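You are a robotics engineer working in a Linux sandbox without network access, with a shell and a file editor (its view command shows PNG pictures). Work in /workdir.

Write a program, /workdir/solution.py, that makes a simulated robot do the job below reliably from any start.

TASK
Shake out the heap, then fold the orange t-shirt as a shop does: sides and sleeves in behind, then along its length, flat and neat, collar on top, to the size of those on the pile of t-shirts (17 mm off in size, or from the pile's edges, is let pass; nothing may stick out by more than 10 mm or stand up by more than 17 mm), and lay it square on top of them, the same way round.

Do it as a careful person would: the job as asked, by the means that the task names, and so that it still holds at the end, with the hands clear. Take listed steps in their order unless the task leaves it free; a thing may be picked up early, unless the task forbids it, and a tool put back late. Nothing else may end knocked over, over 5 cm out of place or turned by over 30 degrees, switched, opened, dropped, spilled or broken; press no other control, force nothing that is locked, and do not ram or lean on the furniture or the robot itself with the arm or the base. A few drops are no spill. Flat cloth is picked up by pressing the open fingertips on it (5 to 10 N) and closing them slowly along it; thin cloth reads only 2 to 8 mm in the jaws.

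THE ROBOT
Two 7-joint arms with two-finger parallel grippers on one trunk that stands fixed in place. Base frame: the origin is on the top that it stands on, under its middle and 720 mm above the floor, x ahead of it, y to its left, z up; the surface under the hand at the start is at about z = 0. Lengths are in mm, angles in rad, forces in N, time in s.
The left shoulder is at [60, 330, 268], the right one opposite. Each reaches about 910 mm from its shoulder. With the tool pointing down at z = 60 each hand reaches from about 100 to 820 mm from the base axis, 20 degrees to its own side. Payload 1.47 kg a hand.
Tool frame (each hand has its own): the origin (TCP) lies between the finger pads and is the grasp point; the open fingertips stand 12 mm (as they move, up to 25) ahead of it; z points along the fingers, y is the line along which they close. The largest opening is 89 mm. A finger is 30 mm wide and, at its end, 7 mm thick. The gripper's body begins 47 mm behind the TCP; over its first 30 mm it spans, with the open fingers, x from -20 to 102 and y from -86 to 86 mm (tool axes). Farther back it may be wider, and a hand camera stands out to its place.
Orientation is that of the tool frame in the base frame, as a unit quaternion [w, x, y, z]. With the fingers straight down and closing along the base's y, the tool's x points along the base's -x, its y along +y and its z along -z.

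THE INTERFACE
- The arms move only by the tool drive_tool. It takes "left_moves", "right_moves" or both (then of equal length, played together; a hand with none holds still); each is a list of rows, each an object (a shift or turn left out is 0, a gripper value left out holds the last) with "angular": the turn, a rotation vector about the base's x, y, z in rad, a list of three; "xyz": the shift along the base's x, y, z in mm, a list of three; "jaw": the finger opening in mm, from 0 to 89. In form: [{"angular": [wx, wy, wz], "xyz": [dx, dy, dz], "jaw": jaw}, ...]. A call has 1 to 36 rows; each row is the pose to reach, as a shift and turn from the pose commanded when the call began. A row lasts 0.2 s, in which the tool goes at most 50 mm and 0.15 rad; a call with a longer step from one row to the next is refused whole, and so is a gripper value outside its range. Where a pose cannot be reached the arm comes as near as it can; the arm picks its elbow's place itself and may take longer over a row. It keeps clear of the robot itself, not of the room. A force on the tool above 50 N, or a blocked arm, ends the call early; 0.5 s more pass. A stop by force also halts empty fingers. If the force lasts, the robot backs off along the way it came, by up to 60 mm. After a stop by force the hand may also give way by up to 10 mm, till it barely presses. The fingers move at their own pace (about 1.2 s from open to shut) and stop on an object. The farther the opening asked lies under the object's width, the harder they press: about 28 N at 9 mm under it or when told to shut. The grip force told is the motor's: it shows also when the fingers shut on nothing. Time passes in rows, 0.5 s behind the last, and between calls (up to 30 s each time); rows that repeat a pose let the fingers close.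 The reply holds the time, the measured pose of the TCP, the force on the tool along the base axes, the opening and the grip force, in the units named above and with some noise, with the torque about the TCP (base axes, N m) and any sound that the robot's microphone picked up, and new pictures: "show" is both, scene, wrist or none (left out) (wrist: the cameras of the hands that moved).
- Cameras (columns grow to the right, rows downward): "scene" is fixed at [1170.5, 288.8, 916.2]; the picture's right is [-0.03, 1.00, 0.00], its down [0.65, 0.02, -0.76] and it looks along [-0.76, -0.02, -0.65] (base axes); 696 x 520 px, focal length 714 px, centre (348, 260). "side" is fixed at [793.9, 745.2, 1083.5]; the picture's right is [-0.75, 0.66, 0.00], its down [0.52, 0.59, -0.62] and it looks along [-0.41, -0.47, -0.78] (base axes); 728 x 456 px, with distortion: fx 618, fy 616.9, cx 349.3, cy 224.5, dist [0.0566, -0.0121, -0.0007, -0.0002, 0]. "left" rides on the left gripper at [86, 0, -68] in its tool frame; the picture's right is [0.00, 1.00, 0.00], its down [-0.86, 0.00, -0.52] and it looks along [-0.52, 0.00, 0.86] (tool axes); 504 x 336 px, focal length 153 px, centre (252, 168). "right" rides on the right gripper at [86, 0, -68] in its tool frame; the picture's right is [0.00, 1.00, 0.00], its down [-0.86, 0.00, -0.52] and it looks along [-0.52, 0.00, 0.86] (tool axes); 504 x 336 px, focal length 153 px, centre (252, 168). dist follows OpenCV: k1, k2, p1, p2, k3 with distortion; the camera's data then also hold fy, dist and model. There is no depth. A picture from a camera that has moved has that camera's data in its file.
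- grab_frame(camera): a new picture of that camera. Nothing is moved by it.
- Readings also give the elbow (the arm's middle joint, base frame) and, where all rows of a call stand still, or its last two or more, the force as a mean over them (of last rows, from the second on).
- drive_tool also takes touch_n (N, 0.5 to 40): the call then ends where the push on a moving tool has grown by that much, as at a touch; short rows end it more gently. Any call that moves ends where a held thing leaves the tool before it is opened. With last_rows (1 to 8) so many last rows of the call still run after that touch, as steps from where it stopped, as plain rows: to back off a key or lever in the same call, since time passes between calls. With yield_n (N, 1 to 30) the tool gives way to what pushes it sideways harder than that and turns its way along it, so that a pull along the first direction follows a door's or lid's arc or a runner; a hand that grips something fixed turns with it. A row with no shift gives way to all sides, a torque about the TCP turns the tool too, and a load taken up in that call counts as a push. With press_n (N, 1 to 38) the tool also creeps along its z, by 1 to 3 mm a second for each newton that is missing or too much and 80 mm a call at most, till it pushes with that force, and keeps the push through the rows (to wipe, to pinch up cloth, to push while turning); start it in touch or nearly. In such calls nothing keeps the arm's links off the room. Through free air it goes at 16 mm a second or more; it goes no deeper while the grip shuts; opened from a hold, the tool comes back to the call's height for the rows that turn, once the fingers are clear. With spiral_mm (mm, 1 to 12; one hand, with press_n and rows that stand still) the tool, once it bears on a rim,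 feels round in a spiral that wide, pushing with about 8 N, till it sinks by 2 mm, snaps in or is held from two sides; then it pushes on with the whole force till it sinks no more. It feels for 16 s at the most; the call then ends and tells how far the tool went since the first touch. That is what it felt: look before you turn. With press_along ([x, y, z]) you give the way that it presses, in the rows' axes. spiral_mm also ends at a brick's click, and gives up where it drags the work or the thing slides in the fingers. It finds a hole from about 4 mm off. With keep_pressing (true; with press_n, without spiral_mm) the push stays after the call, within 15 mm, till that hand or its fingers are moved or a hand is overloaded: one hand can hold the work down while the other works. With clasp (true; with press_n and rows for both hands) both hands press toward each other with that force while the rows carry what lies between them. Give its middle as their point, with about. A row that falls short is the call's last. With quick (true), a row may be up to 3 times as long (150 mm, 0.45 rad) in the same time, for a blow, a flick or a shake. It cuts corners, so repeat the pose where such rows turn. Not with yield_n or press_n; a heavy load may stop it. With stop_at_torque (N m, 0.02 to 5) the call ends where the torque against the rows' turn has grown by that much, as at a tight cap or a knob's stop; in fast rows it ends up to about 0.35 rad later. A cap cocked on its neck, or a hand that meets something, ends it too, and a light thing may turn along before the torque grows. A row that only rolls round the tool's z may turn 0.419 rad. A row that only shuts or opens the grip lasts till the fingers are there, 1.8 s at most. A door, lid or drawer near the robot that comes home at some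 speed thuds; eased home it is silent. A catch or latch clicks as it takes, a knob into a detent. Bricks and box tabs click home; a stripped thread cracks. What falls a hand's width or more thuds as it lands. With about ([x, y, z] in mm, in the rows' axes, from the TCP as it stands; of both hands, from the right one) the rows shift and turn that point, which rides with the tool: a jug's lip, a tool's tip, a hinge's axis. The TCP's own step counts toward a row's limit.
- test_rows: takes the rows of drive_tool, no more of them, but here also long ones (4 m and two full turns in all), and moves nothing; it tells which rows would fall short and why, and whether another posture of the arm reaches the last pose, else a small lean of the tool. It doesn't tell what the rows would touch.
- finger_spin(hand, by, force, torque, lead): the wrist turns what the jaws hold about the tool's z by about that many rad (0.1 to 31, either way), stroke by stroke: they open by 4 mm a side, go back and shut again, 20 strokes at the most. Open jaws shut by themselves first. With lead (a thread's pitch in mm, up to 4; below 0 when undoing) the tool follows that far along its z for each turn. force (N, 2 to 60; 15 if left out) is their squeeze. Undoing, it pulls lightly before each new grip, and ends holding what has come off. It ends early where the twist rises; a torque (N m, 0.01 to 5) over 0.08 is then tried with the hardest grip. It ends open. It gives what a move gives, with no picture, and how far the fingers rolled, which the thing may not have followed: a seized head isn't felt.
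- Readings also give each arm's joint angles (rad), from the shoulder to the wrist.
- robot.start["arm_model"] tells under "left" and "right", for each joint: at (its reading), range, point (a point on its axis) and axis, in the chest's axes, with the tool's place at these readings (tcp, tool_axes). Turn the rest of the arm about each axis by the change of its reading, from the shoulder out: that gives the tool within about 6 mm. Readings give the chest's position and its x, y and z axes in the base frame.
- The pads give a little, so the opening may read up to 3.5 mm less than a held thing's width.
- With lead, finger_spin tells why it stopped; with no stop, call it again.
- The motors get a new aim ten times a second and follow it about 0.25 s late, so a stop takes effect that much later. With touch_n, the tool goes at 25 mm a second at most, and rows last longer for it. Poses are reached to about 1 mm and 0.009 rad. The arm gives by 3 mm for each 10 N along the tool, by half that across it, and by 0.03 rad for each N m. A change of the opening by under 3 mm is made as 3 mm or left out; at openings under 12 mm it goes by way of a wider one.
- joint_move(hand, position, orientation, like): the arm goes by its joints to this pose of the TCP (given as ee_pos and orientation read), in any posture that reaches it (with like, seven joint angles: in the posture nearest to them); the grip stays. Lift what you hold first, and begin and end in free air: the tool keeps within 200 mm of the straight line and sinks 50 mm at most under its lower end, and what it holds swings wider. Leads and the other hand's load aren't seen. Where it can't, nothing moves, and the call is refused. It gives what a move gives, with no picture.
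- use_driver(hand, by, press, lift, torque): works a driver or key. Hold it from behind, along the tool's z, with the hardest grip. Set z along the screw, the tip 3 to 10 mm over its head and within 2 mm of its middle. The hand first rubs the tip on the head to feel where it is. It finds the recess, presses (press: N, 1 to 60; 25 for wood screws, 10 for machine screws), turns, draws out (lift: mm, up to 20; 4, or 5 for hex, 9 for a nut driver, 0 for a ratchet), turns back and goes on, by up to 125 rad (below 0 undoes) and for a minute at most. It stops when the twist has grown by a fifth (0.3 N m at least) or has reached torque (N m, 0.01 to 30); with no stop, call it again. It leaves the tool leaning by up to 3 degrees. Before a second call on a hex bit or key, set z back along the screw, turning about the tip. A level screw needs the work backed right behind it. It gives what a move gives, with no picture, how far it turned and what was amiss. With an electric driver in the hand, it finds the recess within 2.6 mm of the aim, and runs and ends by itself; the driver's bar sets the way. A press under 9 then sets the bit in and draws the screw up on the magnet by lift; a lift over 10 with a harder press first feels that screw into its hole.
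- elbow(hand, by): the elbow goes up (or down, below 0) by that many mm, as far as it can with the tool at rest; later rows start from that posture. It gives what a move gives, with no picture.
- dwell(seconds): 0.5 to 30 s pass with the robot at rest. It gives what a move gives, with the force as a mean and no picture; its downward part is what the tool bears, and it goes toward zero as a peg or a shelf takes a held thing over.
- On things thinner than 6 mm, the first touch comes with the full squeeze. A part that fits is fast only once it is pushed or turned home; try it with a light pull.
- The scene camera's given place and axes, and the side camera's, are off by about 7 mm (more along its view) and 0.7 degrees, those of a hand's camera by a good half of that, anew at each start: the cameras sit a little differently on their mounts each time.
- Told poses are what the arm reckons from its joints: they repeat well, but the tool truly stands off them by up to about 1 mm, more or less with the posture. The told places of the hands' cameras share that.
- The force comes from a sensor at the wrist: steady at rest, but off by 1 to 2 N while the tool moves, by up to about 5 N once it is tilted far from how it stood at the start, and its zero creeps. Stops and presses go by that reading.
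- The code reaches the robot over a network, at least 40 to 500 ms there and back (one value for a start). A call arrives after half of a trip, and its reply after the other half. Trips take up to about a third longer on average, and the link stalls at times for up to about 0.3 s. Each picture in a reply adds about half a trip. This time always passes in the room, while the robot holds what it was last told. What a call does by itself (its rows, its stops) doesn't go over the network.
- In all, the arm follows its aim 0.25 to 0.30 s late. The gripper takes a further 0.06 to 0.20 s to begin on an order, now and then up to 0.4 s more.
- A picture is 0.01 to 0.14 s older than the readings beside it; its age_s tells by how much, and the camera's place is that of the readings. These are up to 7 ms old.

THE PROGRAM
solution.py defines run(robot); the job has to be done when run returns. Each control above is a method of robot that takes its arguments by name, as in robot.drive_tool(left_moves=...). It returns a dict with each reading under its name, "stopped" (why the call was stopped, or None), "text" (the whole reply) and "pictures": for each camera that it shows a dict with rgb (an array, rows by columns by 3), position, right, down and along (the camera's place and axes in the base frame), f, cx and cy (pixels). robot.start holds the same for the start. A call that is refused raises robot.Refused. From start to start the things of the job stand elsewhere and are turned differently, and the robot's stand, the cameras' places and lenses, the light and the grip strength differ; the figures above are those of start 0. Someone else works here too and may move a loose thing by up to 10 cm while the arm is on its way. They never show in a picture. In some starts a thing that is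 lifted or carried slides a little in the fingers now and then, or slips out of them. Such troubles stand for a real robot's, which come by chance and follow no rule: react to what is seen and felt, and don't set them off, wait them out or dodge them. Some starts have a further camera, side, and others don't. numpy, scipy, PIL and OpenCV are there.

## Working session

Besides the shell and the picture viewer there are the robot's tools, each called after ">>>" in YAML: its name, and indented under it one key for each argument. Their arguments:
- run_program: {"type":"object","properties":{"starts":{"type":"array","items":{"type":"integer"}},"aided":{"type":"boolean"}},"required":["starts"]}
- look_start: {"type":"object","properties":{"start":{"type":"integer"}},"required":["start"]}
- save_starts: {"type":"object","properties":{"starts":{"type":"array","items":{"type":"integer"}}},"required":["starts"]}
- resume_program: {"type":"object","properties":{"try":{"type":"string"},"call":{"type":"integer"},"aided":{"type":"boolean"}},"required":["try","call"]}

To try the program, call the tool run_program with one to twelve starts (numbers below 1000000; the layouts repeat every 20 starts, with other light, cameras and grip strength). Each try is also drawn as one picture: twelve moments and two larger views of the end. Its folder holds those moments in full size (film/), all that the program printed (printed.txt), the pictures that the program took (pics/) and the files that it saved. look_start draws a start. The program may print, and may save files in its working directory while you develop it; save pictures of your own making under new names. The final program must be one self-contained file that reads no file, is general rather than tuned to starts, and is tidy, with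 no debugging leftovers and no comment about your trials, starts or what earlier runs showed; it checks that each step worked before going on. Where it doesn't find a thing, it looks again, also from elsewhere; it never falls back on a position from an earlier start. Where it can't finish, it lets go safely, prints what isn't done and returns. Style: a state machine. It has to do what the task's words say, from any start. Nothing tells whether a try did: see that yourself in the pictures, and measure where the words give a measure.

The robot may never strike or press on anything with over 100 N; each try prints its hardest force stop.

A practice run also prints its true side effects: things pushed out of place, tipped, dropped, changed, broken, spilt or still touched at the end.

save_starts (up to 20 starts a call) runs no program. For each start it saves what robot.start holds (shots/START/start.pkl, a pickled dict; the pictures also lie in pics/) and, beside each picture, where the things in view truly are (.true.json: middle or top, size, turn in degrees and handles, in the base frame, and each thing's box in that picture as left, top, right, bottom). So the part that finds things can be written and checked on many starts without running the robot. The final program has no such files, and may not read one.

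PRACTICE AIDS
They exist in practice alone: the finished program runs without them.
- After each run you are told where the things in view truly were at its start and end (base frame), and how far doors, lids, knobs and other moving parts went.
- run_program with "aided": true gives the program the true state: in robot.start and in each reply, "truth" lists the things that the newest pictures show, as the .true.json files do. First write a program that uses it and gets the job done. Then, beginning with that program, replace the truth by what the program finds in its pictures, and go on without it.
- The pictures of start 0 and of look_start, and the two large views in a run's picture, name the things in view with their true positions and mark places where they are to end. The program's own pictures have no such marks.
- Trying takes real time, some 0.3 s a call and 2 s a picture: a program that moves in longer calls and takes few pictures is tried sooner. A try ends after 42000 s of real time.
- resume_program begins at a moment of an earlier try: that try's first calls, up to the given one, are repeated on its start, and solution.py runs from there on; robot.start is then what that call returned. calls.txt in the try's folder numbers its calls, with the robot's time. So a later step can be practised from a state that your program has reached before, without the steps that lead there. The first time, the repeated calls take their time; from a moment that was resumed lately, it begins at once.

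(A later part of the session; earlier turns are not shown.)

```bash
cd /workdir; cat src/c_*
```

```text
# ---------------------------------------------------------------- planning of hand paths
# A track is an array of keys, each [x, y of the fingertips, height of their lowest corner, heading of the closing
# line, lean of the fingers along that line and across it, 1 where the hand may lean any way, opening of the jaws].

TIP = 25.0               # from the TCP to the half-shut fingertips
FINGER_WIDTH, FINGER_THICKNESS = 30.0, 7.0
MOST_PITCH = 0.55
FURNITURE_TOP = 325.0    # the arms stay above this wherever the floor is not seen beside the table
SAFE = 0.0               # margins are in mm beyond the clearance that is asked for
COMFORT, AMPLE = 14.0, 25.0
TIGHTEST = -8.0          # the least margin with which a path is still taken; the balls are then just apart
CROSSING = 30.0          # how far the right hand may be to the left of the left one at no cost
# how far a hand may be turned, leant and pitched away from its track, to gain room
TAKING_PLAY, CARRYING_PLAY, DROPPING_PLAY = (0.5, 0.0, 0.5), (0.7, 0.8, 0.6), (0.5, 0.35, 0.5)


def other_hand(hand):
    return HANDS[1 - HANDS.index(hand)]


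def worth(margin):
    """Clearance is worth having up to a point, and lacking it costs dearly."""
    return np.where(margin < SAFE, 3 * margin - 10 - 100 * (margin < TIGHTEST), 0.6 * np.minimum(margin, AMPLE))


def key(xy, z, closing, lean=0.0, pitch=0.0, free=0.0, opening=0.0):
    xy = np.asarray(xy, float)
    return np.stack(np.broadcast_arrays(xy[..., 0], xy[..., 1], z, closing, lean, pitch, free, opening), -1).astype(float)


def track(*keys):
    return np.stack(np.broadcast_arrays(*keys), -2)


def raised(keys, by):
    return keys + by * np.eye(8)[2]


def opened(keys, opening):
    return keys + (opening - keys[..., 7:]) * np.eye(8)[7]


def turned(keys, by):
    """The same fingertip path and lean with the hand turned about the upright."""
    by = np.asarray(by)[..., None]
    keys = keys + by * np.eye(8)[3]
    keys[..., 4:6] = keys[..., 4:6] * np.cos(by) - left_of(keys[..., 4:6]) * np.sin(by)
    return keys


def subdivide(keys, counts):
    parts = [keys[..., i, None, :] + (keys[..., i + 1, None, :] - keys[..., i, None, :])
             * (np.arange(1, n + 1) / n)[:, None] for i, n in enumerate(counts) if n]
    return np.concatenate([keys[..., :1, :]] + parts, -2)


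def steps_between(keys, mm=80.0, rad=0.35):
    """Into how many steps each leg is cut for checking; legs that hardly move are left out."""
    change = np.diff(keys, axis=-2)
    need = np.maximum(length(change[..., :3]) / mm, length(change[..., 3:6]) / rad)
    return np.ceil(need.max(tuple(range(need.ndim - 1))) - 0.15).astype(int)


def corner_drop(turns, opening):
    """How far the lowest corner of the fingertips lies under their middle."""
    return np.abs(turns[..., 2, 0]) * FINGER_WIDTH / 2 + np.abs(turns[..., 2, 1]) * (opening / 2 + FINGER_THICKNESS)


def tool_poses(arm, keys):
    """TCP positions and orientations for keys, leaning as far as the arm's reach asks for."""
    offset = keys[..., :2] - arm.shoulder[:2]
    radial, closing = unit(offset), direction(keys[..., 3])
    across = left_of(closing)
    wished = keys[..., 4:5] * closing + keys[..., 5:6] * across
    leans = np.linspace(-0.9, 1.2, 43)
    out = length(offset)[..., None] - 272 * np.sin(leans) - 76 * np.cos(leans)
    up = keys[..., 2:3] + 272 * np.cos(leans) - 76 * np.sin(leans) - arm.shoulder[2]
    span = np.hypot(out, up)
    extra = leans - (wished * radial).sum(-1, keepdims=True)
    strain = np.maximum(np.maximum(span - 615, 195 - span), np.maximum(130 - out, 0)) + 25 * np.abs(extra)
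    weight = np.exp(strain.min(-1, keepdims=True) - strain)
    need = (weight * extra).sum(-1) / weight.sum(-1)
    share = (radial * across).sum(-1)
    pitch = np.clip(need * share / np.maximum(share ** 2, 0.3), -MOST_PITCH - keys[..., 5], MOST_PITCH - keys[..., 5])
    free = keys[..., 6:7]
    lean = wished + (1 - free) * pitch[..., None] * across + free * need[..., None] * radial
    upright = np.stack([at_height(across, 0), at_height(closing, 0), np.broadcast_to(-UP, keys[..., :3].shape)], -1)
    turns = rotation_matrices(at_height(-left_of(lean), 0)) @ upright
    return keys[..., :3] - TIP * turns[..., 2] + corner_drop(turns, keys[..., 7])[..., None] * UP, turns


def leaning_apart(tracks):
    """Hands that work close together point at each other a little, which keeps the wrists apart."""
    tracks = [t.copy() for t in tracks]
    for own, other in itertools.permutations(tracks, 2):
        toward = other[..., :2] - own[..., :2]
        lean = np.clip((200 - length(toward)) / 300, 0, 0.25)
        own[..., 5] += lean * (unit(toward) * left_of(direction(own[..., 3]))).sum(-1)
    return tracks


@dataclass
class Plan:
    """The track of each hand that works, and the postures in which both arms begin."""
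    keys: dict
    starts: dict
    margin: float
    cost: float

    @property
    def score(self):
        return worth(self.margin) - self.cost

    @property
    def promise(self):
        """The score to be hoped for once the hands have been leant out of the way."""
        return min(self.margin, AMPLE) / 2 + 2 * min(self.margin + 50, 0) - self.cost


class Planner:
    """Rates paths by their clearance from the room, the pile and the robot itself."""

    def __init__(self, start):
        self.arms = {hand: Arm(start, hand) for hand in HANDS}
        self.post = np.array([c for c, _ in POST_BALLS], float), np.array([r for _, r in POST_BALLS], float)
        self.room = None
        self.pile = None
        self.chance, self.doubt = np.random.default_rng(0), 0.0    # doubt blurs the costs, so that a retry goes another way
        self.rests = {hand: self._rest_postures(hand) for hand in HANDS}

    def clearance(self, hand, q):
        """The margins of each posture, one for each kind of obstacle, and the arm's balls."""
        arm = self.arms[hand]
        balls = arm.balls(q)
        moving = arm.ball_link >= 2
        centres, radii, finger = balls[..., moving, :], arm.radii[moving], arm.is_finger[moving]
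        bottom = centres[..., 2] - radii
        gaps = [arm.joint_room(q) - 6, arm.self_gap(balls) - 15, ball_gap(centres, radii, *self.post) - 12,
                np.where(finger, np.inf, 2 * bottom - 4).min(-1)]
        if self.room is not None:
            beside, above = self.room.furniture_distance(centres), centres[..., 2] - FURNITURE_TOP
            gap = np.hypot(np.maximum(beside, 0), np.maximum(above, 0)) + np.minimum(np.maximum(beside, above), 0)
            gaps.append((gap - radii - np.where(arm.ball_link[moving] > 2, 10, 14)).min(-1))
        if self.pile is not None:
            gap = np.maximum(self.pile.distance(centres) - radii, bottom - self.pile.top)
            gaps.append(np.where(finger, 4 * gap + 40, 2 * gap - 4).min(-1))
        return np.stack(gaps, -1), balls

    def between_arms(self, balls):
        return ball_gap(balls["left"], self.arms["left"].radii, balls["right"], self.arms["right"].radii) - 10

    def rate(self, hand, keys, counts):
        """Margins (by path, step and kind), first postures and balls for a batch of one hand's tracks."""
        postures, miss = self.arms[hand].follow(*tool_poses(self.arms[hand], subdivide(keys, counts)))
        margins, balls = self.clearance(hand, postures)
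        return np.concatenate([margins, AMPLE + 5 - 10 * miss[..., None]], -1), postures[:, 0], balls

    def options(self, tracks, turns=(0.0, np.pi), orders=None):
        """All plans for each of a batch of jobs; tracks holds one or two arrays (jobs by keys by 8).

        The hands may swap tracks, and each may be turned by any of turns.
        """
        tracks, jobs = leaning_apart(tracks), len(tracks[0])
        counts = steps_between(np.array(tracks))
        variants = [np.concatenate([turned(t, turn) for turn in turns]) for t in tracks]
        found = [[] for _ in range(jobs)]
        for hands in orders or itertools.permutations(HANDS, len(tracks)):
            rated = {hand: (keys, *self.rate(hand, keys, counts)) for hand, keys in zip(hands, variants)}
            for choice in itertools.product(range(len(turns)), repeat=len(hands)):
                keys, margins, starts, balls = ({hand: rated[hand][part][c * jobs:(c + 1) * jobs] for hand, c in zip(hands, choice)}
                                                for part in range(4))
                cost = sum(0.5 * np.abs(starts[hand][:, 6]) + 12 * abs(wrap(turns[c], np.pi)) for hand, c in zip(hands, choice))
                cost = cost + self.doubt * self.chance.random(jobs)
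                if len(hands) == 2:
                    gap = self.between_arms(balls).min(-1)
                    cost += np.maximum((keys["right"] - keys["left"])[..., 1].max(-1) - CROSSING, 0)
                else:
                    idle = other_hand(hands[0])
                    gaps = self.between_arms({**balls, idle: self.arms[idle].balls(self.rests[idle])[:, None, None]}).min(-1)
                    rest = np.argmax(np.minimum(gaps, 2 * AMPLE), 0)
                    gap, starts[idle] = gaps[rest, np.arange(jobs)], self.rests[idle][rest]
                margin = np.min([gap] + [m.min((1, 2)) for m in margins.values()], 0)
                for job in range(jobs):
                    found[job].append(Plan({hand: k[job] for hand, k in keys.items()},
                                           {hand: q[job] for hand, q in starts.items()}, margin[job], cost[job]))
        return found

    def promises(self, tracks, **freedom):
        """For each of a batch of jobs, what its best plan promises."""
        return np.array([max(plan.promise for plan in plans) for first in range(0, len(tracks[0]), 18)
                         for plans in self.options([t[first:first + 18] for t in tracks], **freedom)])

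    def ease(self, plan):
        """Turns and leans the hands, key by key, as little as gives their tracks room."""
        hands, keys = list(plan.keys), np.array(list(plan.keys.values()))
        last = keys.shape[1] - 7
        phase = np.clip(np.arange(keys.shape[1]) - 3, 0, last)
        spread = np.array([TAKING_PLAY] + [CARRYING_PLAY] * (last - 1) + [DROPPING_PLAY])
        counts = steps_between(keys)
        counts[3:-3] = np.maximum(counts[3:-3], 3)
        resting = {hand: self.arms[hand].balls(q) for hand, q in plan.starts.items()}

        def try_out(xs):
            change = (np.tanh(xs).reshape(len(xs), len(hands), -1, 3) * spread)[:, :, phase]
            eased = turned(keys, change[..., 0])
            eased[..., 4:6] += change[..., 1:]
            rated = [self.rate(hand, eased[:, i], counts) for i, hand in enumerate(hands)]
            gaps = self.between_arms({**resting, **{hand: r[2] for hand, r in zip(hands, rated)}})
            margins = np.concatenate([gaps] + [r[0].reshape(len(xs), -1) for r in rated], 1)
            lack = np.maximum(COMFORT - margins, 0)
            return np.concatenate([lack * (1 + np.minimum(lack, 30) / 10), 6 * xs], 1), eased

        def slopes(x):
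            misses = try_out(x + 0.05 * np.eye(len(x) + 1, len(x)))[0]
            return (misses[:-1] - misses[-1]).T / 0.05

        x = least_squares(lambda x: try_out(x[None])[0][0], np.zeros(len(hands) * spread.size), slopes, max_nfev=12, ftol=0.02).x
        return self.checked(replace(plan, keys=dict(zip(hands, try_out(x[None])[1][0])), cost=plan.cost + np.tanh(x) @ np.tanh(x)))

    def checked(self, plan):
        """The plan with its margin found in small steps."""
        counts = steps_between(np.array(list(plan.keys.values())), 30.0, 0.13)
        balls, starts, margins = {hand: self.arms[hand].balls(q) for hand, q in plan.starts.items()}, dict(plan.starts), []
        for hand, keys in plan.keys.items():
            own, (starts[hand],), balls[hand] = self.rate(hand, keys[None], counts)
            margins.append(own.min())
        return Plan(plan.keys, starts, min(self.between_arms(balls).min(), *margins), plan.cost)

    def best_plan(self, jobs, costs=0.0, tries=4, **freedom):
        """The best plan for any of several jobs, each a list of tracks; and that job's number."""
        plans = []
        options = self.options([np.array(role) for role in zip(*jobs)], **freedom)
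        for number, cost in enumerate(np.broadcast_to(costs, len(jobs))):
            plans += [(replace(plan, cost=plan.cost + cost), number) for plan in options[number]]
        plan, number = max(plans, key=lambda entry: entry[0].score)
        best = self.checked(plan), number
        for plan, number in sorted(plans, key=lambda entry: -entry[0].promise)[:tries]:
            if best[0].score < worth(COMFORT) - plan.cost - 6:
                best = max(best, (self.ease(plan), number), key=lambda entry: entry[0].score)
        return best

    def best_of_many(self, jobs, costs, **freedom):
        """The same for so many jobs that only the most promising ones are looked into."""
        few = np.argsort(costs - self.promises([np.array(role) for role in zip(*jobs)], **freedom))[:6]
        plan, number = self.best_plan([jobs[i] for i in few], costs[few], **freedom)
        return plan, few[number]

    def foot_distance(self, points):
        """How far points on the table are from where the robot stands on it."""
        feet = [(arm.shoulder[:2], 66) for arm in self.arms.values()] + [(np.array([5.0, 0.0]), 50)]
        return np.min([length(points - centre) - radius for centre, radius in feet], 0)

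    def posture(self, hand, keys):
        return self.arms[hand].posture(*tool_poses(self.arms[hand], keys))[0]

    def lookout(self, hand, radius=380, inward=0.2, z=440, turn=0.3, pitch=0.4):
        """A high pose from which the hand's camera overlooks the table."""
        shoulder = self.arms[hand].shoulder[:2]
        side = -np.sign(shoulder[1])
        return key(shoulder + radius * direction(side * inward), z, side * (inward + turn) - np.pi / 2, pitch=pitch, free=1)

    def _rest_postures(self, hand):
        return self.posture(hand, np.array([self.lookout(hand), self.lookout(hand, 380, -0.45, 450, 0.9, 0.3),
                                            self.lookout(hand, 270, -0.1, 560, 0.3, 0.2), self.lookout(hand, 420, -1.1, 480, 0.9, 0.3)]))

    def _straight_margins(self, hand, starts, ends, other):
        """The margins of moves by the joints, while the other arm stands in the posture other."""
        postures, idle = np.linspace(starts, ends, 14, axis=1), other_hand(hand)
        margins, balls = self.clearance(hand, postures)
        heights = self.arms[hand].pose(postures.reshape(-1, 7))[0][:, 2].reshape(len(postures), -1)
        margins = np.minimum(margins.min(-1), self.between_arms({hand: balls, idle: self.arms[idle].balls(other)}))
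        return np.minimum(margins.min(1), heights.min(1) - np.minimum(heights[:, [0, -1]].min(1), 170) + 35), margins[:, 0]

    def _way(self, hand, start, end, other, bends):
        """The margin and the postures of one arm's way: straight, or by the best of so many bends."""
        (margin,), (first,) = self._straight_margins(hand, start[None], end[None], other)
        way = [end]
        if bends and margin < AMPLE / 2:
            vias = start + (end - start) * self.chance.random((bends, 7)) + self.chance.normal(0, 0.25, (bends, 7))
            margins = np.minimum(self._straight_margins(hand, np.tile(start, (bends, 1)), vias, other)[0],
                                 self._straight_margins(hand, vias, np.tile(end, (bends, 1)), other)[0])
            margins[self.arms[hand].pose(vias)[0][:, 2] < 150] = -np.inf
            if margins.max() > margin + 3:
                margin, way = margins.max(), [vias[margins.argmax()], end]
        return margin - min(first, 0), way

    def route(self, now, goals):
        """Legs (hand, posture) that take the arms, one at a time, to their goals; and the route's margin."""
        known, best = {}, (-np.inf, None, None)
        for bends, detours in itertools.product((0, 40), sorted(itertools.product(range(5), repeat=2), key=np.count_nonzero)):
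            for first, then in itertools.product(itertools.permutations(HANDS), repeat=2):
                steps = [(hand, self.rests[hand][i - 1]) for hand, i in zip(first, detours) if i]
                state, legs, margin = dict(now), [], AMPLE
                for hand, end in steps + [(hand, goals[hand]) for hand in then]:
                    if np.abs(end - state[hand]).max() > 0.03:
                        name = hand, bends, np.array([state["left"], state["right"], end]).tobytes()
                        known[name] = known.get(name) or self._way(hand, state[hand], end, state[other_hand(hand)], bends)
                        margin, state[hand] = min(margin, known[name][0]), end
                        legs += [(hand, posture) for posture in known[name][1]]
                best = max(best, (worth(margin) - 4 * len(legs), margin, legs), key=lambda route: route[0])
            if best[1] > (SAFE if bends else AMPLE / 2):
                break
        return best[2], best[1]
```

```bash
cd /workdir; cat src/d_*
```

```text
# ---------------------------------------------------------------- seeing

FLOOR_Z = -720.0
PILE_TOP = 42.0
ORANGE = 0.41            # redness half way between the table's and the shirt's


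class Camera:
    """The place and lens with which a picture was taken."""

    def __init__(self, picture):
        self.told = {name: value for name, value in picture.items() if name != "rgb"}
        self.remount(np.zeros(6))

    def remount(self, error):
        """Corrects the camera's told place by a shift and a turn in its own axes."""
        axes = np.array([self.told[name] for name in ("right", "down", "along")], float)
        self.position = np.array(self.told["position"], float) + error[:3] @ axes
        self.axes = Rotation.from_rotvec(error[3:]).as_matrix() @ axes

    def project(self, points):
        p = self.told
        local = (np.asarray(points, np.float32) - self.position.astype(np.float32)) @ self.axes.T.astype(np.float32)
        flat = local[..., :2] / np.maximum(local[..., 2:], 1.0)
        seen = local[..., 2] > 1.0
        if p.get("dist") is not None:
            k1, k2, p1, p2, k3 = p["dist"]
            x, y, r2 = flat[..., 0], flat[..., 1], np.minimum((flat ** 2).sum(-1), 4)
            flat = flat * (1 + r2 * (k1 + r2 * (k2 + r2 * k3)))[..., None] + np.stack(
                [2 * p1 * x * y + p2 * (r2 + 2 * x * x), p1 * (r2 + 2 * y * y) + 2 * p2 * x * y], -1)
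            seen &= r2 < 1.5
        pixels = flat * np.float32([p["f"], p.get("fy") or p["f"]]) + np.float32([p["cx"] - 0.5, p["cy"] - 0.5])
        return np.where(seen[..., None], np.clip(pixels, -10, 5000), -10).astype(np.float32)

    def on_table(self, pixels):
        """Where the rays of a hand camera's pixels meet the table's plane."""
        p = self.told
        rays = at_height((pixels - [p["cx"] - 0.5, p["cy"] - 0.5]) / p["f"], 1.0) @ self.axes
        return self.position[:2] - rays[:, :2] * self.position[2] / rays[:, 2:]


class View(Camera):
    """A picture, sorted by colour against the table's green."""

    def __init__(self, picture):
        super().__init__(picture)
        rgb = cv2.GaussianBlur(np.asarray(picture["rgb"], np.float32), (0, 0), 0.6) + 4
        red, blue = np.log(rgb[..., 0] / rgb[..., 1]), np.log(rgb[..., 2] / rgb[..., 1])
        green = (red < -0.12) & (blue < 0) & (blue > -0.5) & (rgb[..., 1] > 50)
        cast = (np.median(red[green]), np.median(blue[green])) if green.sum() > 1500 else (-0.26, -0.23)
        red, blue, lit = red - cast[0], blue - cast[1], rgb.max(-1) > 42
        self.greenness = rgb[..., 1] - rgb[..., 0]
        self.brightness = rgb.mean(-1)
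        self.redness = np.where(lit, red + 0.5 * blue, 0.2).astype(np.float32)
        self.table = lit & (red < 0.13) & (np.abs(blue) < 0.2) & (red + blue < 0.24)
        self.yellow = lit & (red > 0.15) & (blue < -0.3) & (self.redness < 0.3)
        self.pale = (rgb.max(-1) > 90) & (red > 0.12) & (blue < -0.04) & (self.redness < 0.36)
        self.grey = lit & (red > 0.14) & (blue > 0.06) & (self.redness < ORANGE)

    def sample(self, image, pixels, outside=0.0):
        return cv2.remap(np.asarray(image, np.float32), pixels, None, cv2.INTER_LINEAR, borderValue=outside)


class Chart:
    """A square grid on a level plane, on which pictures are laid as seen from straight above."""

    def __init__(self, centre, reach, step):
        self.corner, self.step = np.asarray(centre, float) - reach, step
        ticks = np.arange(0, 2 * reach, step, dtype=np.float32)
        self.points = np.stack(np.meshgrid(ticks, ticks), -1) + self.corner.astype(np.float32)

    def read(self, image, points, outside=0):
        cells = np.round((np.asarray(points)[..., :2] - self.corner) / self.step).astype(int)
        inside = ((cells >= 0) & (cells < len(image))).all(-1)
        cells = np.clip(cells, 0, len(image) - 1)
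        return np.where(inside, image[cells[..., 1], cells[..., 0]], outside)

    def disc(self, mm):
        return cv2.getStructuringElement(cv2.MORPH_ELLIPSE, (2 * int(mm / self.step) + 1,) * 2)

    def grown(self, mask, mm):
        return cv2.dilate(mask.astype(np.uint8), self.disc(mm)) > 0

    def shrunk(self, mask, mm):
        return ~self.grown(~mask, mm)

    def opened(self, mask, mm):
        return self.grown(self.shrunk(mask, mm), mm)

    def closed(self, mask, mm):
        return self.shrunk(self.grown(mask, mm), mm)

    def blob(self, mask):
        """The largest patch of a mask with its holes filled, and its outline; None if there is none."""
        contours, _ = cv2.findContours(mask.astype(np.uint8), cv2.RETR_EXTERNAL, cv2.CHAIN_APPROX_NONE)
        contour = max(contours, key=cv2.contourArea, default=None)
        if contour is None or cv2.contourArea(contour) * self.step ** 2 < 2000:
            return None
        filled = cv2.drawContours(np.zeros(mask.shape, np.uint8), [contour], -1, 1, -1) > 0
        return Patch(self, filled, contour[:, 0] * self.step + self.corner)


@dataclass
class Patch:
    """A thing's shape from above."""
    chart: Chart
    mask: np.ndarray
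    outline: np.ndarray
    print_mask: np.ndarray = None

    @property
    def area(self):
        return self.mask.sum() * self.chart.step ** 2

    @property
    def centre(self):
        return self.chart.points[self.mask].mean(0).astype(float)

    @property
    def print_area(self):
        return self.print_mask.sum() * self.chart.step ** 2

    def covers(self, points):
        return self.chart.read(self.mask, points) > 0

    def extent(self, frame, stations, axis, sign):
        """How far the shape reaches along one of a frame's axes, at stations on the other; NaN where it is absent."""
        ticks = np.arange(-600, 600, 1.0)
        local = np.stack(np.broadcast_arrays(ticks * sign, np.asarray(stations, float)[:, None]), -1)
        inside = self.covers(frame.world(local[..., ::-1] if axis else local))
        return np.where(inside.any(1), sign * (ticks[-1 - inside[:, ::-1].argmax(1)] + 0.5), np.nan)


def fit_line(stations, values):
    """Offset and slope of a line through most of the values."""
    stations, values = np.asarray(stations, float)[np.isfinite(values)], values[np.isfinite(values)]
    if len(values) < 3:
        raise Setback("an edge of the shirt is not to be seen")
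    i, j = np.triu_indices(len(values), max(1, len(values) // 4))
    slope = np.median((values[j] - values[i]) / (stations[j] - stations[i]))
    return np.median(values - slope * stations), slope


def square_up(patch, angle):
    """The rectangle of a folded shirt, from its two long edges and its ends."""
    frame = Frame(patch.centre, angle)
    for _ in range(2):
        ahead = frame.local(patch.outline)[:, 0]
        stations = np.linspace(ahead.min() + 25, ahead.max() - 45, 20)
        (left, left_slope), (right, right_slope) = (fit_line(stations, patch.extent(frame, stations, 1, s)) for s in (1, -1))
        frame = Frame(frame.world([0, (left + right) / 2]), frame.angle + np.arctan((left_slope + right_slope) / 2))
    across = np.linspace(-0.4, 0.4, 33) * (left - right)
    front = np.nanpercentile(patch.extent(frame, across, 0, 1), 92)
    back = np.nanmedian(patch.extent(frame, across, 0, -1))
    return Box(frame.world([(front + back) / 2, 0]), frame.angle, np.array([front - back, left - right]))


def collar_sign(patch, box):
    """Above 0 if the neck and the sloping shoulders are at the box's front end, below 0 if at its back."""
    across = np.linspace(-0.44, 0.44, 23) * box.size[1]
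    ends = [sign * patch.extent(box, across, 0, sign) for sign in (1, -1)]
    neck, middle, shoulder = (np.abs(np.abs(across) / box.size[1] - share) < 0.05 for share in (0.27, 0.0, 0.44))
    front, back = (2 * np.nanmean(end[neck]) - np.nanmean(end[middle]) - np.nanmean(end[shoulder]) for end in ends)
    return front - back


def find_pile(view, near):
    """The pile as a box that points where its collars point."""
    chart = Chart(near, 260, 1.0)
    pixels = view.project(at_height(chart.points, PILE_TOP - 8))
    top = chart.blob(chart.opened(view.sample(view.yellow, pixels) > 0.5, 4))
    if top is None or not 20000 < top.area < 70000:
        return None
    _, (a, b), degrees = cv2.minAreaRect(top.outline.astype(np.float32))
    angle = np.radians(degrees) + (np.pi / 2 if b > a else 0)
    box = square_up(top, angle)
    box = square_up(top, box.angle + (np.pi if collar_sign(top, box) < 0 else 0))
    box.top = PILE_TOP
    return box if top.area > 0.86 * box.size.prod() and 1.08 < box.size[0] / box.size[1] < 1.4 else None


def find_shirt(views, table, pile, near, reach=480, z=3.0, step=1.5):
    """The orange shirt on the table, from the first view; the others fill in what it can't see
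    and cut off what stands up and so hides the table behind it."""
    chart = Chart(near, reach, step)
    shape = chart.points.shape[:2]
    cloth, pale, known, bare = (np.zeros(shape, bool) for _ in range(4))
    for view in views:
        pixels = view.project(at_height(chart.points, z))
        own_cloth, own_pale = view.sample(view.redness, pixels) > ORANGE, view.sample(view.pale, pixels) > 0.5
        own_bare = view.sample(view.table, pixels) > 0.5
        beyond = view.position[:2] + (chart.points - view.position[:2]) * view.position[2] / (view.position[2] - z)
        own_cloth &= table.distance(beyond) < -3
        cloth |= own_cloth & ~known
        pale |= own_pale & ~known
        known |= chart.closed(own_cloth | own_pale | own_bare, 5)
        bare |= chart.shrunk(own_bare, 5 + z / 2)
    cloth &= ~bare
    inlaid = chart.opened(pale & chart.closed(cloth, 30) & (pile.distance(chart.points) > 25), 3)
    patch = chart.blob(chart.opened(cloth | chart.closed(cloth | inlaid, 3) & chart.grown(inlaid, 6), 3))
    if patch is not None:
        patch.print_mask = pale & chart.shrunk(patch.mask, 6)
    return patch


class Room:
    """The table's outline, other things on it, the furniture beside it, and the hand cameras' true places on their mounts."""

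    def __init__(self, views):
        self.mounts = {hand: np.zeros(6) for hand in HANDS}
        self.edge_points = []
        self.table = self._rough_table([view for _, view in views])
        for reach in (45, 20):
            self.edge_points = []
            for hand, view in views:
                self._measure_edges(hand, view, reach)
            self._adjust()
            for hand, view in views:
                view.remount(self.mounts[hand])
        self.chart = Chart([200, 0], 1100, 10.0)
        self.furniture = ndimage.distance_transform_edt(~self._find_furniture([view for _, view in views]), 10.0) - 5
        self.clutter = None

    def find_clutter(self, views, known):
        """Marks those parts of the table that no view shows bare and that no known thing accounts for."""
        pixels = [view.project(at_height(self.chart.points, 0)) for view in views]
        bare = np.any([view.sample(view.table, p) > 0.5 for view, p in zip(views, pixels)], 0)
        taken = self.chart.opened(~bare & ~known & (self.table.distance(self.chart.points) < -10), 10)
        taken[0, 0] = True
        self.clutter = ndimage.distance_transform_edt(~taken, 10.0) - ndimage.distance_transform_edt(taken, 10.0)

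    def clutter_distance(self, points):
        return self.chart.read(self.clutter, points, 500.0)

    def furniture_distance(self, points):
        cells = np.moveaxis((points[..., :2] - self.chart.corner) / self.chart.step, -1, 0)
        return ndimage.map_coordinates(self.furniture, cells[::-1], order=1, mode="nearest")

    def add(self, hand, view):
        view.remount(self.mounts[hand])
        self._measure_edges(hand, view, 14)
        self._adjust()
        view.remount(self.mounts[hand])

    @staticmethod
    def _rough_table(views):
        chart = Chart([0, 0], 1300, 6.0)
        green, other = (np.zeros(chart.points.shape[:2]) for _ in range(2))
        for view in views:
            pixels = view.project(at_height(chart.points, 0))
            green += view.sample(view.table, pixels)
            other += view.sample(view.redness > ORANGE, pixels)
        top = chart.blob(chart.opened((green > 0.5) & (green > other), 20))
        if top is None:
            raise Setback("the table is not to be seen")
        edge = top.outline[chart.read(cv2.dilate(other, chart.disc(20)), top.outline) > 0.5]

        def rectangle(angle):
            local = Frame(np.zeros(2), angle).local(top.outline)
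            low, high = np.percentile(local, [2, 98], 0)
            return Box(Frame(np.zeros(2), angle).world((low + high) / 2), angle, high - low)

        return max(map(rectangle, np.radians(np.arange(0, 90, 0.5))),
                   key=lambda box: np.exp(-(box.distance(edge) / 15) ** 2).sum())

    def _sides(self, spacing):
        """For each side of the table: its number, points along it, and the way out."""
        corners = self.table.corners()
        for side, (a, b) in enumerate(zip(corners, np.roll(corners, -1, 0))):
            yield side, np.linspace(a, b, int(length(b - a) / spacing) + 1), left_of(unit(b - a))

    def _measure_edges(self, hand, view, reach):
        across = np.arange(-reach - 12, reach + 13.0)
        for side, points, outward in self._sides(20):
            points = points[2:-2][length(points[2:-2] - view.position[:2]) < 1.4 * view.position[2]]
            if len(points) == 0:
                continue
            pixels = view.project(at_height(points[:, None] + across[:, None] * outward, 0))
            profile = view.sample(view.greenness, pixels, np.nan)
            inner, outer = profile[:, :7].mean(1), profile[:, -7:].mean(1)
            clean = ((view.sample(view.table, pixels)[:, :7].min(1) > 0.9) & np.isfinite(profile).all(1)
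                     & (view.sample(view.redness, pixels)[:, -7:].min(1) > ORANGE))
            share = np.clip((profile - outer[:, None]) / np.maximum(inner - outer, 1)[:, None], 0.2, 0.8)
            crossing = across[0] - 0.5 + ((share - 0.2) / 0.6).sum(1)
            if clean.sum() < 8:
                continue
            stations = length(points - points[0])
            offset, slope = fit_line(stations[clean], crossing[clean])
            straight = clean & (np.abs(crossing - offset - slope * stations) < 1.5)
            if straight.sum() >= max(8, 0.6 * clean.sum()) and abs(slope) < 0.04:
                ends = np.flatnonzero(straight)[[0, -1]]
                found = points[ends] + (offset + slope * stations[ends, None]) * outward
                self.edge_points.append((hand, Camera(view.told), side, view.project(at_height(found, 0)).astype(float)))

    def _adjust(self):
        """Fits the table's sides and both mounts so that all pictures agree on the table's edges."""
        outward = self.table.angle + np.array([0, -0.5, 1, 0.5]) * np.pi
        offsets = direction(outward) @ self.table.origin + self.table.size[[0, 1, 0, 1]] / 2
        spread = np.tile([3.0] * 3 + [0.006] * 3, 2)

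        def misses(x):
            found = []
            for hand, camera, side, pixels in self.edge_points:
                camera.remount((x[5:] * spread).reshape(2, 6)[HANDS.index(hand)])
                normal = direction(outward[side] + x[4] / 500)
                found.append((camera.on_table(pixels) @ normal - offsets[side] - x[side]) / 1.2)
            found = np.concatenate(found + [[]])
            return np.concatenate([x[5:], x[:5] / 100, found / (1 + found ** 2 / 4) ** 0.25])

        guess = np.concatenate([np.zeros(5), np.concatenate([self.mounts[hand] for hand in HANDS]) / spread])
        x = least_squares(misses, guess, max_nfev=12).x
        misses(x)
        self.mounts = dict(zip(HANDS, (x[5:] * spread).reshape(2, 6)))
        reach, angle = offsets + x[:4], self.table.angle + x[4] / 500
        middle = Frame(np.zeros(2), angle).world([(reach[0] - reach[2]) / 2, (reach[3] - reach[1]) / 2])
        self.table = Box(middle, angle, np.array([reach[0] + reach[2], reach[1] + reach[3]]))

    def _find_furniture(self, views):
        """Everything beyond those stretches of the table's edge beside which no picture shows the floor,
        and a hand's width more, since furniture overhangs its feet."""
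        blocked = np.zeros(self.chart.points.shape[:2], bool)
        away = np.arange(20, 400, 20.0)
        for _, points, outward in self._sides(10):
            free = np.zeros(len(points), bool)
            floor = at_height(points[:, None] + away[:, None] * outward, FLOOR_Z)
            for view in views:
                pixels = view.project(floor)
                passing = view.position + (floor - view.position) * view.position[2] / (view.position[2] - FLOOR_Z)
                redness = view.sample(view.redness, pixels, np.nan)
                visible = (self.table.distance(passing) > 12) & np.isfinite(redness)
                free |= (visible.sum(1) >= 4) & (((redness > ORANGE) & visible).sum(1) > 0.75 * visible.sum(1))
            free = ndimage.minimum_filter(ndimage.median_filter(free, 9, mode="nearest"), 35, mode="nearest")
            offset = self.chart.points - points[0]
            place = np.round(offset @ unit(points[-1] - points[0]) / length(points[1] - points[0])).astype(int)
            blocked |= (offset @ outward > 0) & ~free[np.clip(place, 0, len(free) - 1)] & (place >= 0) & (place < len(free))
        return blocked
```

```bash
cd /workdir; cat src/e_* src/f_*
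```

```text
# ---------------------------------------------------------------- moving

FAST, STEADY, SLOW = 48.0, 32.0, 16.0     # mm in a row
WIDE = 89.0
PRESS = 7.0
HOVER = 130.0
CAMERA_PLACE = np.array([86.0, 0.0, -68.0])                          # of a hand's camera, in the tool frame
CAMERA_AXES = np.array([[0, 1, 0], [-0.86, 0, -0.52], [-0.52, 0, 0.86]])    # its right, down and along


class Hands:
    """The two hands: their readings, paths of rows, and travel through free air."""

    def __init__(self, robot, planner):
        self.robot, self.planner, self.reading = robot, planner, dict(robot.start)
        self.force_zero = {hand: np.zeros(3) for hand in HANDS}

    def joints(self, hand):
        return np.array(self.reading[hand + "_joint angles"], float)

    def width(self, hand):
        return float(self.reading[hand + "_width"])

    def force(self, hand):
        return np.array(self.reading[hand + "_wrist_force"], float) - self.force_zero[hand]

    def pose(self, hand):
        """The pose that the hand is told to hold: where it presses, a little below where it is."""
        w, x, y, z = self.reading[hand + "_orientation"]
        give = max(self.force(hand)[2] - 1.0, 0.0) / 2.2
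        return np.array(self.reading[hand + "_ee_pos"], float) - give * UP, Rotation.from_quat([x, y, z, w]).as_matrix()

    def fingertips(self, hand):
        position, turn = self.pose(hand)
        return position + TIP * turn[:, 2] - corner_drop(turn, self.width(hand)) * UP

    def drive(self, rows, **options):
        """One call of rows; returns why it was stopped, if it was."""
        try:
            reply = self.robot.drive_tool(**{hand + "_moves": moves for hand, moves in rows.items()}, **options)
        except self.robot.Refused as refusal:
            raise Setback(f"a move was refused ({refusal})")
        self.reading.update(reply)
        return reply["stopped"]

    def set_jaws(self, opening, hands=HANDS):
        hands = [hand for hand in hands if abs(self.width(hand) - opening) > 3.5]
        if hands:
            self.drive({hand: [{"jaw": float(opening)}] for hand in hands})

    def _leg(self, hand, start, end, count):
        """Poses from the key start, or from where the hand is, to the key end."""
        arm = self.planner.arms[hand]
        if start is not None:
            return tool_poses(arm, np.linspace(start, end, count + 1))
        (position, turn), (last_position, last_turn) = self.pose(hand), tool_poses(arm, end)
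        shares = np.linspace(0, 1, count + 1)[:, None]
        return (position + shares * (last_position - position),
                rotation_matrices(shares * rotation_vectors(last_turn @ turn.T)) @ turn)

    def follow(self, keys, paces, **options):
        """Takes the hands through their keys, each at its pace; returns why it was stopped."""
        rows, most_turn = {hand: [] for hand in keys}, 0.4 if options.get("quick") else 0.135
        for i, pace in enumerate(np.broadcast_to(paces, len(next(iter(keys.values()))))):
            for count in range(1, 200):
                legs = {hand: self._leg(hand, k[i - 1] if i else None, k[i], count) for hand, k in keys.items()}
                if all(length(np.diff(p, axis=0)).max() <= pace
                       and length(rotation_vectors(r[1:] @ np.swapaxes(r[:-1], 1, 2))).max() <= most_turn for p, r in legs.values()):
                    break
            for hand, (positions, turns) in legs.items():
                rows[hand] += [(position, turn, keys[hand][i, 7]) for position, turn in zip(positions[1:], turns[1:])]
        origins = {hand: self.pose(hand) for hand in keys}
        for first in range(0, len(rows[next(iter(keys))]), 36):
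            call = {hand: [] for hand in keys}
            for hand, (origin, facing) in list(origins.items()):
                for position, turn, jaw in rows[hand][first:first + 36]:
                    call[hand].append({"xyz": (position - origin).tolist(), "jaw": float(jaw),
                                       "angular": rotation_vectors(turn @ facing.T).tolist()})
                    origins[hand] = position, turn
            stopped = self.drive(call, **options)
            if stopped:
                return stopped
        return None

    def falls_short(self, keys):
        """Asks the robot whether it could follow these tracks from where it is; its objection, if it has one."""
        tracks = np.array(list(keys.values()))
        counts = np.maximum(steps_between(tracks, 110.0, 0.5), 1)
        rows = {}
        for hand, own in zip(keys, subdivide(tracks, counts)[:, 1:37]):
            origin, facing = self.pose(hand)
            rows[hand + "_moves"] = [{"xyz": (position - origin).tolist(), "angular": rotation_vectors(turn @ facing.T).tolist(),
                                      "jaw": float(jaw)} for position, turn, jaw in zip(*tool_poses(self.planner.arms[hand], own), own[:, 7])]
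        try:
            text = self.robot.test_rows(**rows)["text"]
        except self.robot.Refused:
            return None
        return text if "would fall short" in text else None

    def shake(self, swing, times, hands=HANDS):
        rows = [{"xyz": [float(v) for v in swing]}, {"xyz": [0.0, 0.0, 0.0]}] * times
        return self.drive({hand: rows for hand in hands}, quick=True)

    def press(self, hands):
        """Presses the open fingertips on the cloth."""
        for least in (4.5, 4.5, 4.5, 3.0, 2.5):
            light = [hand for hand in hands if not least < self.force(hand)[2] < 12]
            if not light:
                return
            self.drive({hand: [{}] * 3 for hand in light}, press_n=PRESS, press_along=[0.0, 0.0, -1.0])
        raise Setback("the fingertips find nothing to press on")

    def rise(self, height):
        """Takes hands that are lower than this straight up."""
        lifts = {hand: height - self.fingertips(hand)[2] for hand in HANDS if self.fingertips(hand)[2] < height - 15}
        if lifts:
            shares = np.linspace(0, 1, int(max(lifts.values()) / FAST) + 2)[1:]
            self.drive({hand: [{"xyz": [0.0, 0.0, float(lift * share)]} for share in shares] for hand, lift in lifts.items()})

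    def way_to(self, goals):
        return self.planner.route({hand: self.joints(hand) for hand in HANDS}, goals)

    def travel(self, goals):
        """Takes the empty hands through free air to these postures."""
        legs, margin = self.way_to(goals)
        if margin < TIGHTEST:
            raise Setback("the arms have no clear way")
        for hand, posture in legs:
            self._joint_move(hand, posture)
        self.force_zero = {hand: np.array(self.reading[hand + "_wrist_force"], float) for hand in HANDS}

    def _joint_move(self, hand, posture, splits=2):
        (position,), (turn,) = self.planner.arms[hand].pose(posture[None])
        x, y, z, w = Rotation.from_matrix(turn).as_quat()
        try:
            reply = self.robot.joint_move(hand=hand, position=position.tolist(), like=posture.tolist(),
                                          orientation=[float(v) for v in (w, x, y, z)])
        except self.robot.Refused as refusal:
            if not splits:
                raise Setback(f"the {hand} arm can't get there ({refusal})")
            self._joint_move(hand, (self.joints(hand) + posture) / 2, splits - 1)
            return self._joint_move(hand, posture, splits - 1)
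        self.reading.update(reply)
        if reply["stopped"] or length(self.pose(hand)[0] - position) > 15:
            raise Setback(f"the {hand} arm did not arrive ({reply['stopped']})")


class Eyes:
    """Takes pictures from suitable places and keeps what is known of the room."""

    def __init__(self, robot, hands, planner):
        self.robot, self.hands, self.planner = robot, hands, planner
        self.room = self.looking = None

    def snap(self, hand):
        view = View(self.robot.grab_frame(camera=hand)["pictures"][hand])
        if self.room is not None:
            self.room.add(hand, view)
        return view

    def survey(self):
        """Looks all round from above; learns the room and returns the views."""
        self.hands.rise(400)
        self.hands.set_jaws(WIDE)
        views, self.room = [], None
        for turn, pitch in ((-1.4, 0.0), (1.3, 0.15), (-0.5, 0.55), (0.3, 0.4)):
            self.hands.travel({hand: self.planner.posture(hand, self.planner.lookout(hand, turn=turn, pitch=pitch)[None])[0]
                               for hand in HANDS})
            views += [(hand, self.snap(hand)) for hand in HANDS]
        self.room = self.planner.room = Room(views)
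        return [view for _, view in views[::-1]]

    def look(self, centre, size):
        """Views of a spot: first from straight above it, then from where the other hand waits."""
        height, back = np.clip(0.75 * size + 150, 300, 520), max(0.5 * size - 130, 0) + 25
        facings, pitches, backs = (part.ravel() for part in np.meshgrid(np.arange(8) * np.pi / 4, (0.55, 0.25), (back, back + 130)))
        keys = key(centre - backs[:, None] * direction(facings), height - 124, facings - np.pi / 2, pitch=pitches, free=1)
        rim = at_height(centre + (0.55 * size + 20) * direction(np.arange(12) * np.pi / 6), 0)

        def merit(plan):
            (hand,) = plan.keys
            (position,), (turn,) = self.planner.arms[hand].pose(plan.starts[hand][None])
            camera = position + turn @ CAMERA_PLACE
            right, down, along = CAMERA_AXES @ turn.T @ (rim - camera).T
            cut_off = np.max([np.abs(right) - 1.5 * along, -down - along, down - 0.3 * along], 0).clip(0).max()
            return (worth(plan.margin) - 0.5 * cut_off - 0.1 * length(camera[:2] - centre)
                    - 3 * np.abs(plan.starts[hand][[2, 4, 6]]).sum())

        plans = [plan for options in self.planner.options([keys[:, None]], turns=(0.0,)) for plan in options]
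        plan = self.reachable(sorted((plan for plan in plans if plan.margin >= TIGHTEST), key=merit, reverse=True)[:8])
        self.hands.travel(plan.starts)
        self.hands.set_jaws(WIDE)
        (hand,) = plan.keys
        self.looking = hand
        return [self.snap(hand), self.snap(other_hand(hand))]

    def sidestep(self, hand, mm=90.0):
        """One more view of the same, from a little to that side on which there is most room."""
        arm, (position, turn) = self.planner.arms[hand], self.hands.pose(hand)
        shifts = at_height(mm * direction(heading(turn[:, 1]) + np.array([0, 1, 0.25, 0.75, -0.25, -0.75]) * np.pi), 0)
        postures, miss = arm.step(np.tile(self.hands.joints(hand), (len(shifts), 1)), position + shifts, turn, 6)
        margins, balls = self.planner.clearance(hand, postures)
        idle = other_hand(hand)
        gaps = self.planner.between_arms({hand: balls, idle: self.planner.arms[idle].balls(self.hands.joints(idle))})
        best = np.argmax(np.min([margins.min(-1), gaps, COMFORT - 10 * np.floor(miss)], 0))
        self.hands.drive({hand: [{"xyz": (shifts[best] * share).tolist()} for share in (0.5, 1, 1, 1)]})
        return self.snap(hand)

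    def reachable(self, plans):
        for plan in plans:
            if self.hands.way_to(plan.starts)[1] >= TIGHTEST:
                return plan
        raise Setback("no hand gets above the spot to look at")

# ---------------------------------------------------------------- the shirt's shape

BODY_WIDTH, BODY_LENGTH = 318.0, 440.0
FOLDED_WIDTH = 184.0
SLEEVE_TIP = np.array([322.0, 225.0])
PRINT_STATION = 290.0    # from the hem to the middle of the print
SIDES = (1, -1)          # to the left and to the right of a frame


def sharp_corners(patch, arm=30.0, step=3.0):
    """The points at which the outline turns outward sharply."""
    ring = ndimage.gaussian_filter1d(patch.outline.astype(float), 1.5, axis=0, mode="wrap")
    along = np.concatenate([[0], np.cumsum(length(np.diff(ring, axis=0)))])
    ring = np.stack([np.interp(np.arange(0, along[-1], step), along, part) for part in ring.T], 1)
    count = int(arm / step)
    turn = wrap(heading(np.roll(ring, -count, 0) - ring) - heading(ring - np.roll(ring, count, 0)))
    turn *= np.sign(turn.sum())
    return ring[(turn == ndimage.maximum_filter1d(turn, 2 * count + 1, mode="wrap")) & (turn > 0.6)]


def way_in(patch, tip):
    """The heading from a tip into the cloth."""
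    near = patch.chart.points[patch.mask]
    return heading(near[length(near - tip) < 45].mean(0) - tip)


def tip_pairs(patch):
    """Pairs of tips that lie far apart, the farthest first."""
    hull = cv2.convexHull(patch.outline.astype(np.float32))[:, 0].astype(float)
    pairs = []
    for a, b in sorted(itertools.combinations(hull, 2), key=lambda pair: -length(pair[0] - pair[1])):
        if all(min(length(a - c) + length(b - d), length(a - d) + length(b - c)) > 90 for c, d in pairs):
            pairs.append((a, b))
    return np.array(pairs[:4])


def grid(aheads, lefts):
    return np.stack(np.meshgrid(aheads, lefts), -1).reshape(-1, 2)


def find_hems(patch):
    """Straight edges as long as the hem with square corners, the likeliest first, as frames that point into the cloth."""
    found = []
    for a, b in itertools.permutations(sharp_corners(patch), 2):
        half = length(b - a) / 2
        frame = Frame((a + b) / 2, heading(left_of(b - a)))
        across, along = np.linspace(12 - half, half - 12, 24), np.arange(10, 150, 10.0)
        edge = np.nan_to_num(patch.extent(frame, across, 0, -1), nan=50)
        offset, slope = fit_line(across, edge)
        if not 0.8 < 2 * half / BODY_WIDTH < 1.1 or abs(offset) > 30 or abs(slope) > 0.2:
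            continue
        frame = Frame(frame.world([offset, 0]), frame.angle - np.arctan(slope))
        filled, before = (patch.covers(frame.world(grid(ahead, across))).mean() for ahead in (along + 4, [-16.0]))
        beside = [patch.covers(frame.world(grid(along, [side * (half + 18)]))).mean() for side in SIDES]
        crooked = np.percentile(np.abs(edge - offset - slope * across), 85) / 40 + abs(offset) / 100
        likeness = filled - before - crooked - 0.3 * min(beside) - 0.15 * max(beside) - abs(2 * half / BODY_WIDTH - 0.98)
        if likeness > 0.55:
            found.append((likeness, frame))
    return [frame for _, frame in sorted(found, key=lambda hem: -hem[0])]


def lies_face_up(patch, hem):
    """Whether the print shows at its place above the hem; on a yoke that lies folded over, it is nearer."""
    reach = np.nanmedian(patch.extent(hem, np.linspace(-110, 110, 23), 0, 1))
    place = hem.world(grid(PRINT_STATION + np.arange(-55, -15, 2.0), np.arange(-60, 61, 2.0)))
    return reach > PRINT_STATION - 13 and patch.chart.read(patch.print_mask, place).mean() > 0.02


def end_points(patch, frame, lefts, sign):
    """The points of the outline at the frame's front (1) or back (-1) end at these distances to its left."""
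    points = np.array([[np.median(patch.extent(frame, left + np.array([-8, 0, 8]), 0, sign)), left] for left in lefts])
    if not np.isfinite(points).all():
        raise Setback("the edge to be taken is not to be seen")
    return points


def hem_grips(patch, frame, inset=20.0):
    """Points on the hem, a finger's width from its left and right ends, in the frame."""
    ends = [np.nanmedian(patch.extent(frame, [22, 30, 38], 1, side)) - side * inset for side in SIDES]
    return end_points(patch, frame, ends, -1)


@dataclass
class Body(Frame):
    """The shirt lying lengthwise; the origin is the middle of the hem and ahead is toward the collar."""
    width: float = BODY_WIDTH
    reach: float = BODY_LENGTH


def with_ends(patch, frame, width):
    """The body along this frame's axis, from the hem to the points of the neck."""
    back = np.nanmedian(patch.extent(frame, np.linspace(-75, 75, 15), 0, -1))
    front = np.nanpercentile(patch.extent(frame, np.linspace(-65, 65, 27), 0, 1), 90)
    if not np.isfinite(front - back):
        raise Setback("the shirt does not lie where it was laid")
    return Body(frame.world([back, 0]), frame.angle, width, front - back)


def fit_body(patch, frame):
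    """The open shirt; its axis runs from the middle of the hem to where the neck is symmetric about it."""
    stations, across = np.arange(-190, 191, 1.0), np.linspace(-130, 130, 27)
    middles, halves = np.arange(190 - 18, 191 + 18)[:, None], np.arange(10, 120)
    body = with_ends(patch, frame, BODY_WIDTH)
    for _ in range(2):
        left, right = (np.median(np.nan_to_num(patch.extent(body, [25, 35, 45], 1, side))) for side in SIDES)
        hem = Frame(body.world([0, (left + right) / 2]), body.angle - fit_line(across, patch.extent(body, across, 0, -1))[1])
        top = np.nan_to_num(patch.extent(hem, stations, 0, 1))
        tilt = 2 * halves * stations[middles] / BODY_LENGTH
        skew = np.minimum(np.abs(top[middles + halves] - top[middles - halves] + tilt), 12).mean(1)
        body = with_ends(patch, Frame(hem.origin, hem.angle + stations[middles[np.argmin(skew), 0]] / BODY_LENGTH), left - right)
    return body


def fit_strip(patch, frame, sides):
    """The shirt with these sides folded in; its axis runs half the folded width from their edges."""
    stations, width, sides = np.linspace(30, 380, 26), FOLDED_WIDTH, np.array(sides)
    for _ in range(2):
        offsets, slopes = np.transpose([fit_line(stations, patch.extent(frame, stations, 1, side)) for side in sides])
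        if len(sides) == 2:
            width = sides @ (offsets + slopes * stations.mean())
        frame = Frame(frame.world([0, np.mean(offsets - sides * width / 2)]), frame.angle + np.arctan(slopes.mean()))
    return with_ends(patch, frame, width)


def flap_grips(patch, body, side):
    """Where one side of the shirt still lies out: for the hem's corner and for the sleeve, if they do,
    the points at which it may be taken (in the body's frame) and what each choice costs."""
    stations = np.arange(0, body.reach + 30, 3.0)
    out = ndimage.median_filter(np.nan_to_num(side * patch.extent(body, stations, 1, side)), 7, mode="nearest")
    upper = stations > 0.55 * body.reach
    tip = stations[upper & (out > out[upper].max() - 5)].mean()
    parts = []
    for choices in (np.array([30, 55, 85, 120]), tip + np.array([10, -10, 28, -28, 46, 64])):
        reach = np.interp(choices, stations, out)
        grips = [(np.array([station, side * far]), 0.6 * max(reach.max() - far - 10, 0) + 0.15 * abs(station - choices[0]))
                 for station, far in zip(choices, reach) if far > FOLDED_WIDTH / 2 + 28]
        parts += [grips] if grips else []
    return parts


def body_lies_open(body, slack):
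    return abs(body.width / BODY_WIDTH - 1) < 2 * slack and abs(body.reach / BODY_LENGTH - 1) < slack


def has_moved(patch, view):
    """Whether the view shows bare table where the shirt was seen to lie."""
    bare = view.sample(view.table, view.project(at_height(patch.chart.points, 3.0))) > 0.5
    return patch.chart.opened(bare & patch.chart.shrunk(patch.mask, 9), 2).sum() * patch.chart.step ** 2 > 1200


def moved_along(frame, before, after):
    """Where a frame on the shirt has got to when the shirt has been shifted and turned as a whole."""
    points = before.chart.points[before.mask][::37] - before.centre
    move = max((Frame(after.centre, turn) for turn in np.arange(-0.8, 0.8, 0.02)),
               key=lambda move: after.covers(move.world(points)).sum())
    return replace(frame, origin=move.world(frame.origin - before.centre), angle=frame.angle + move.angle)
```

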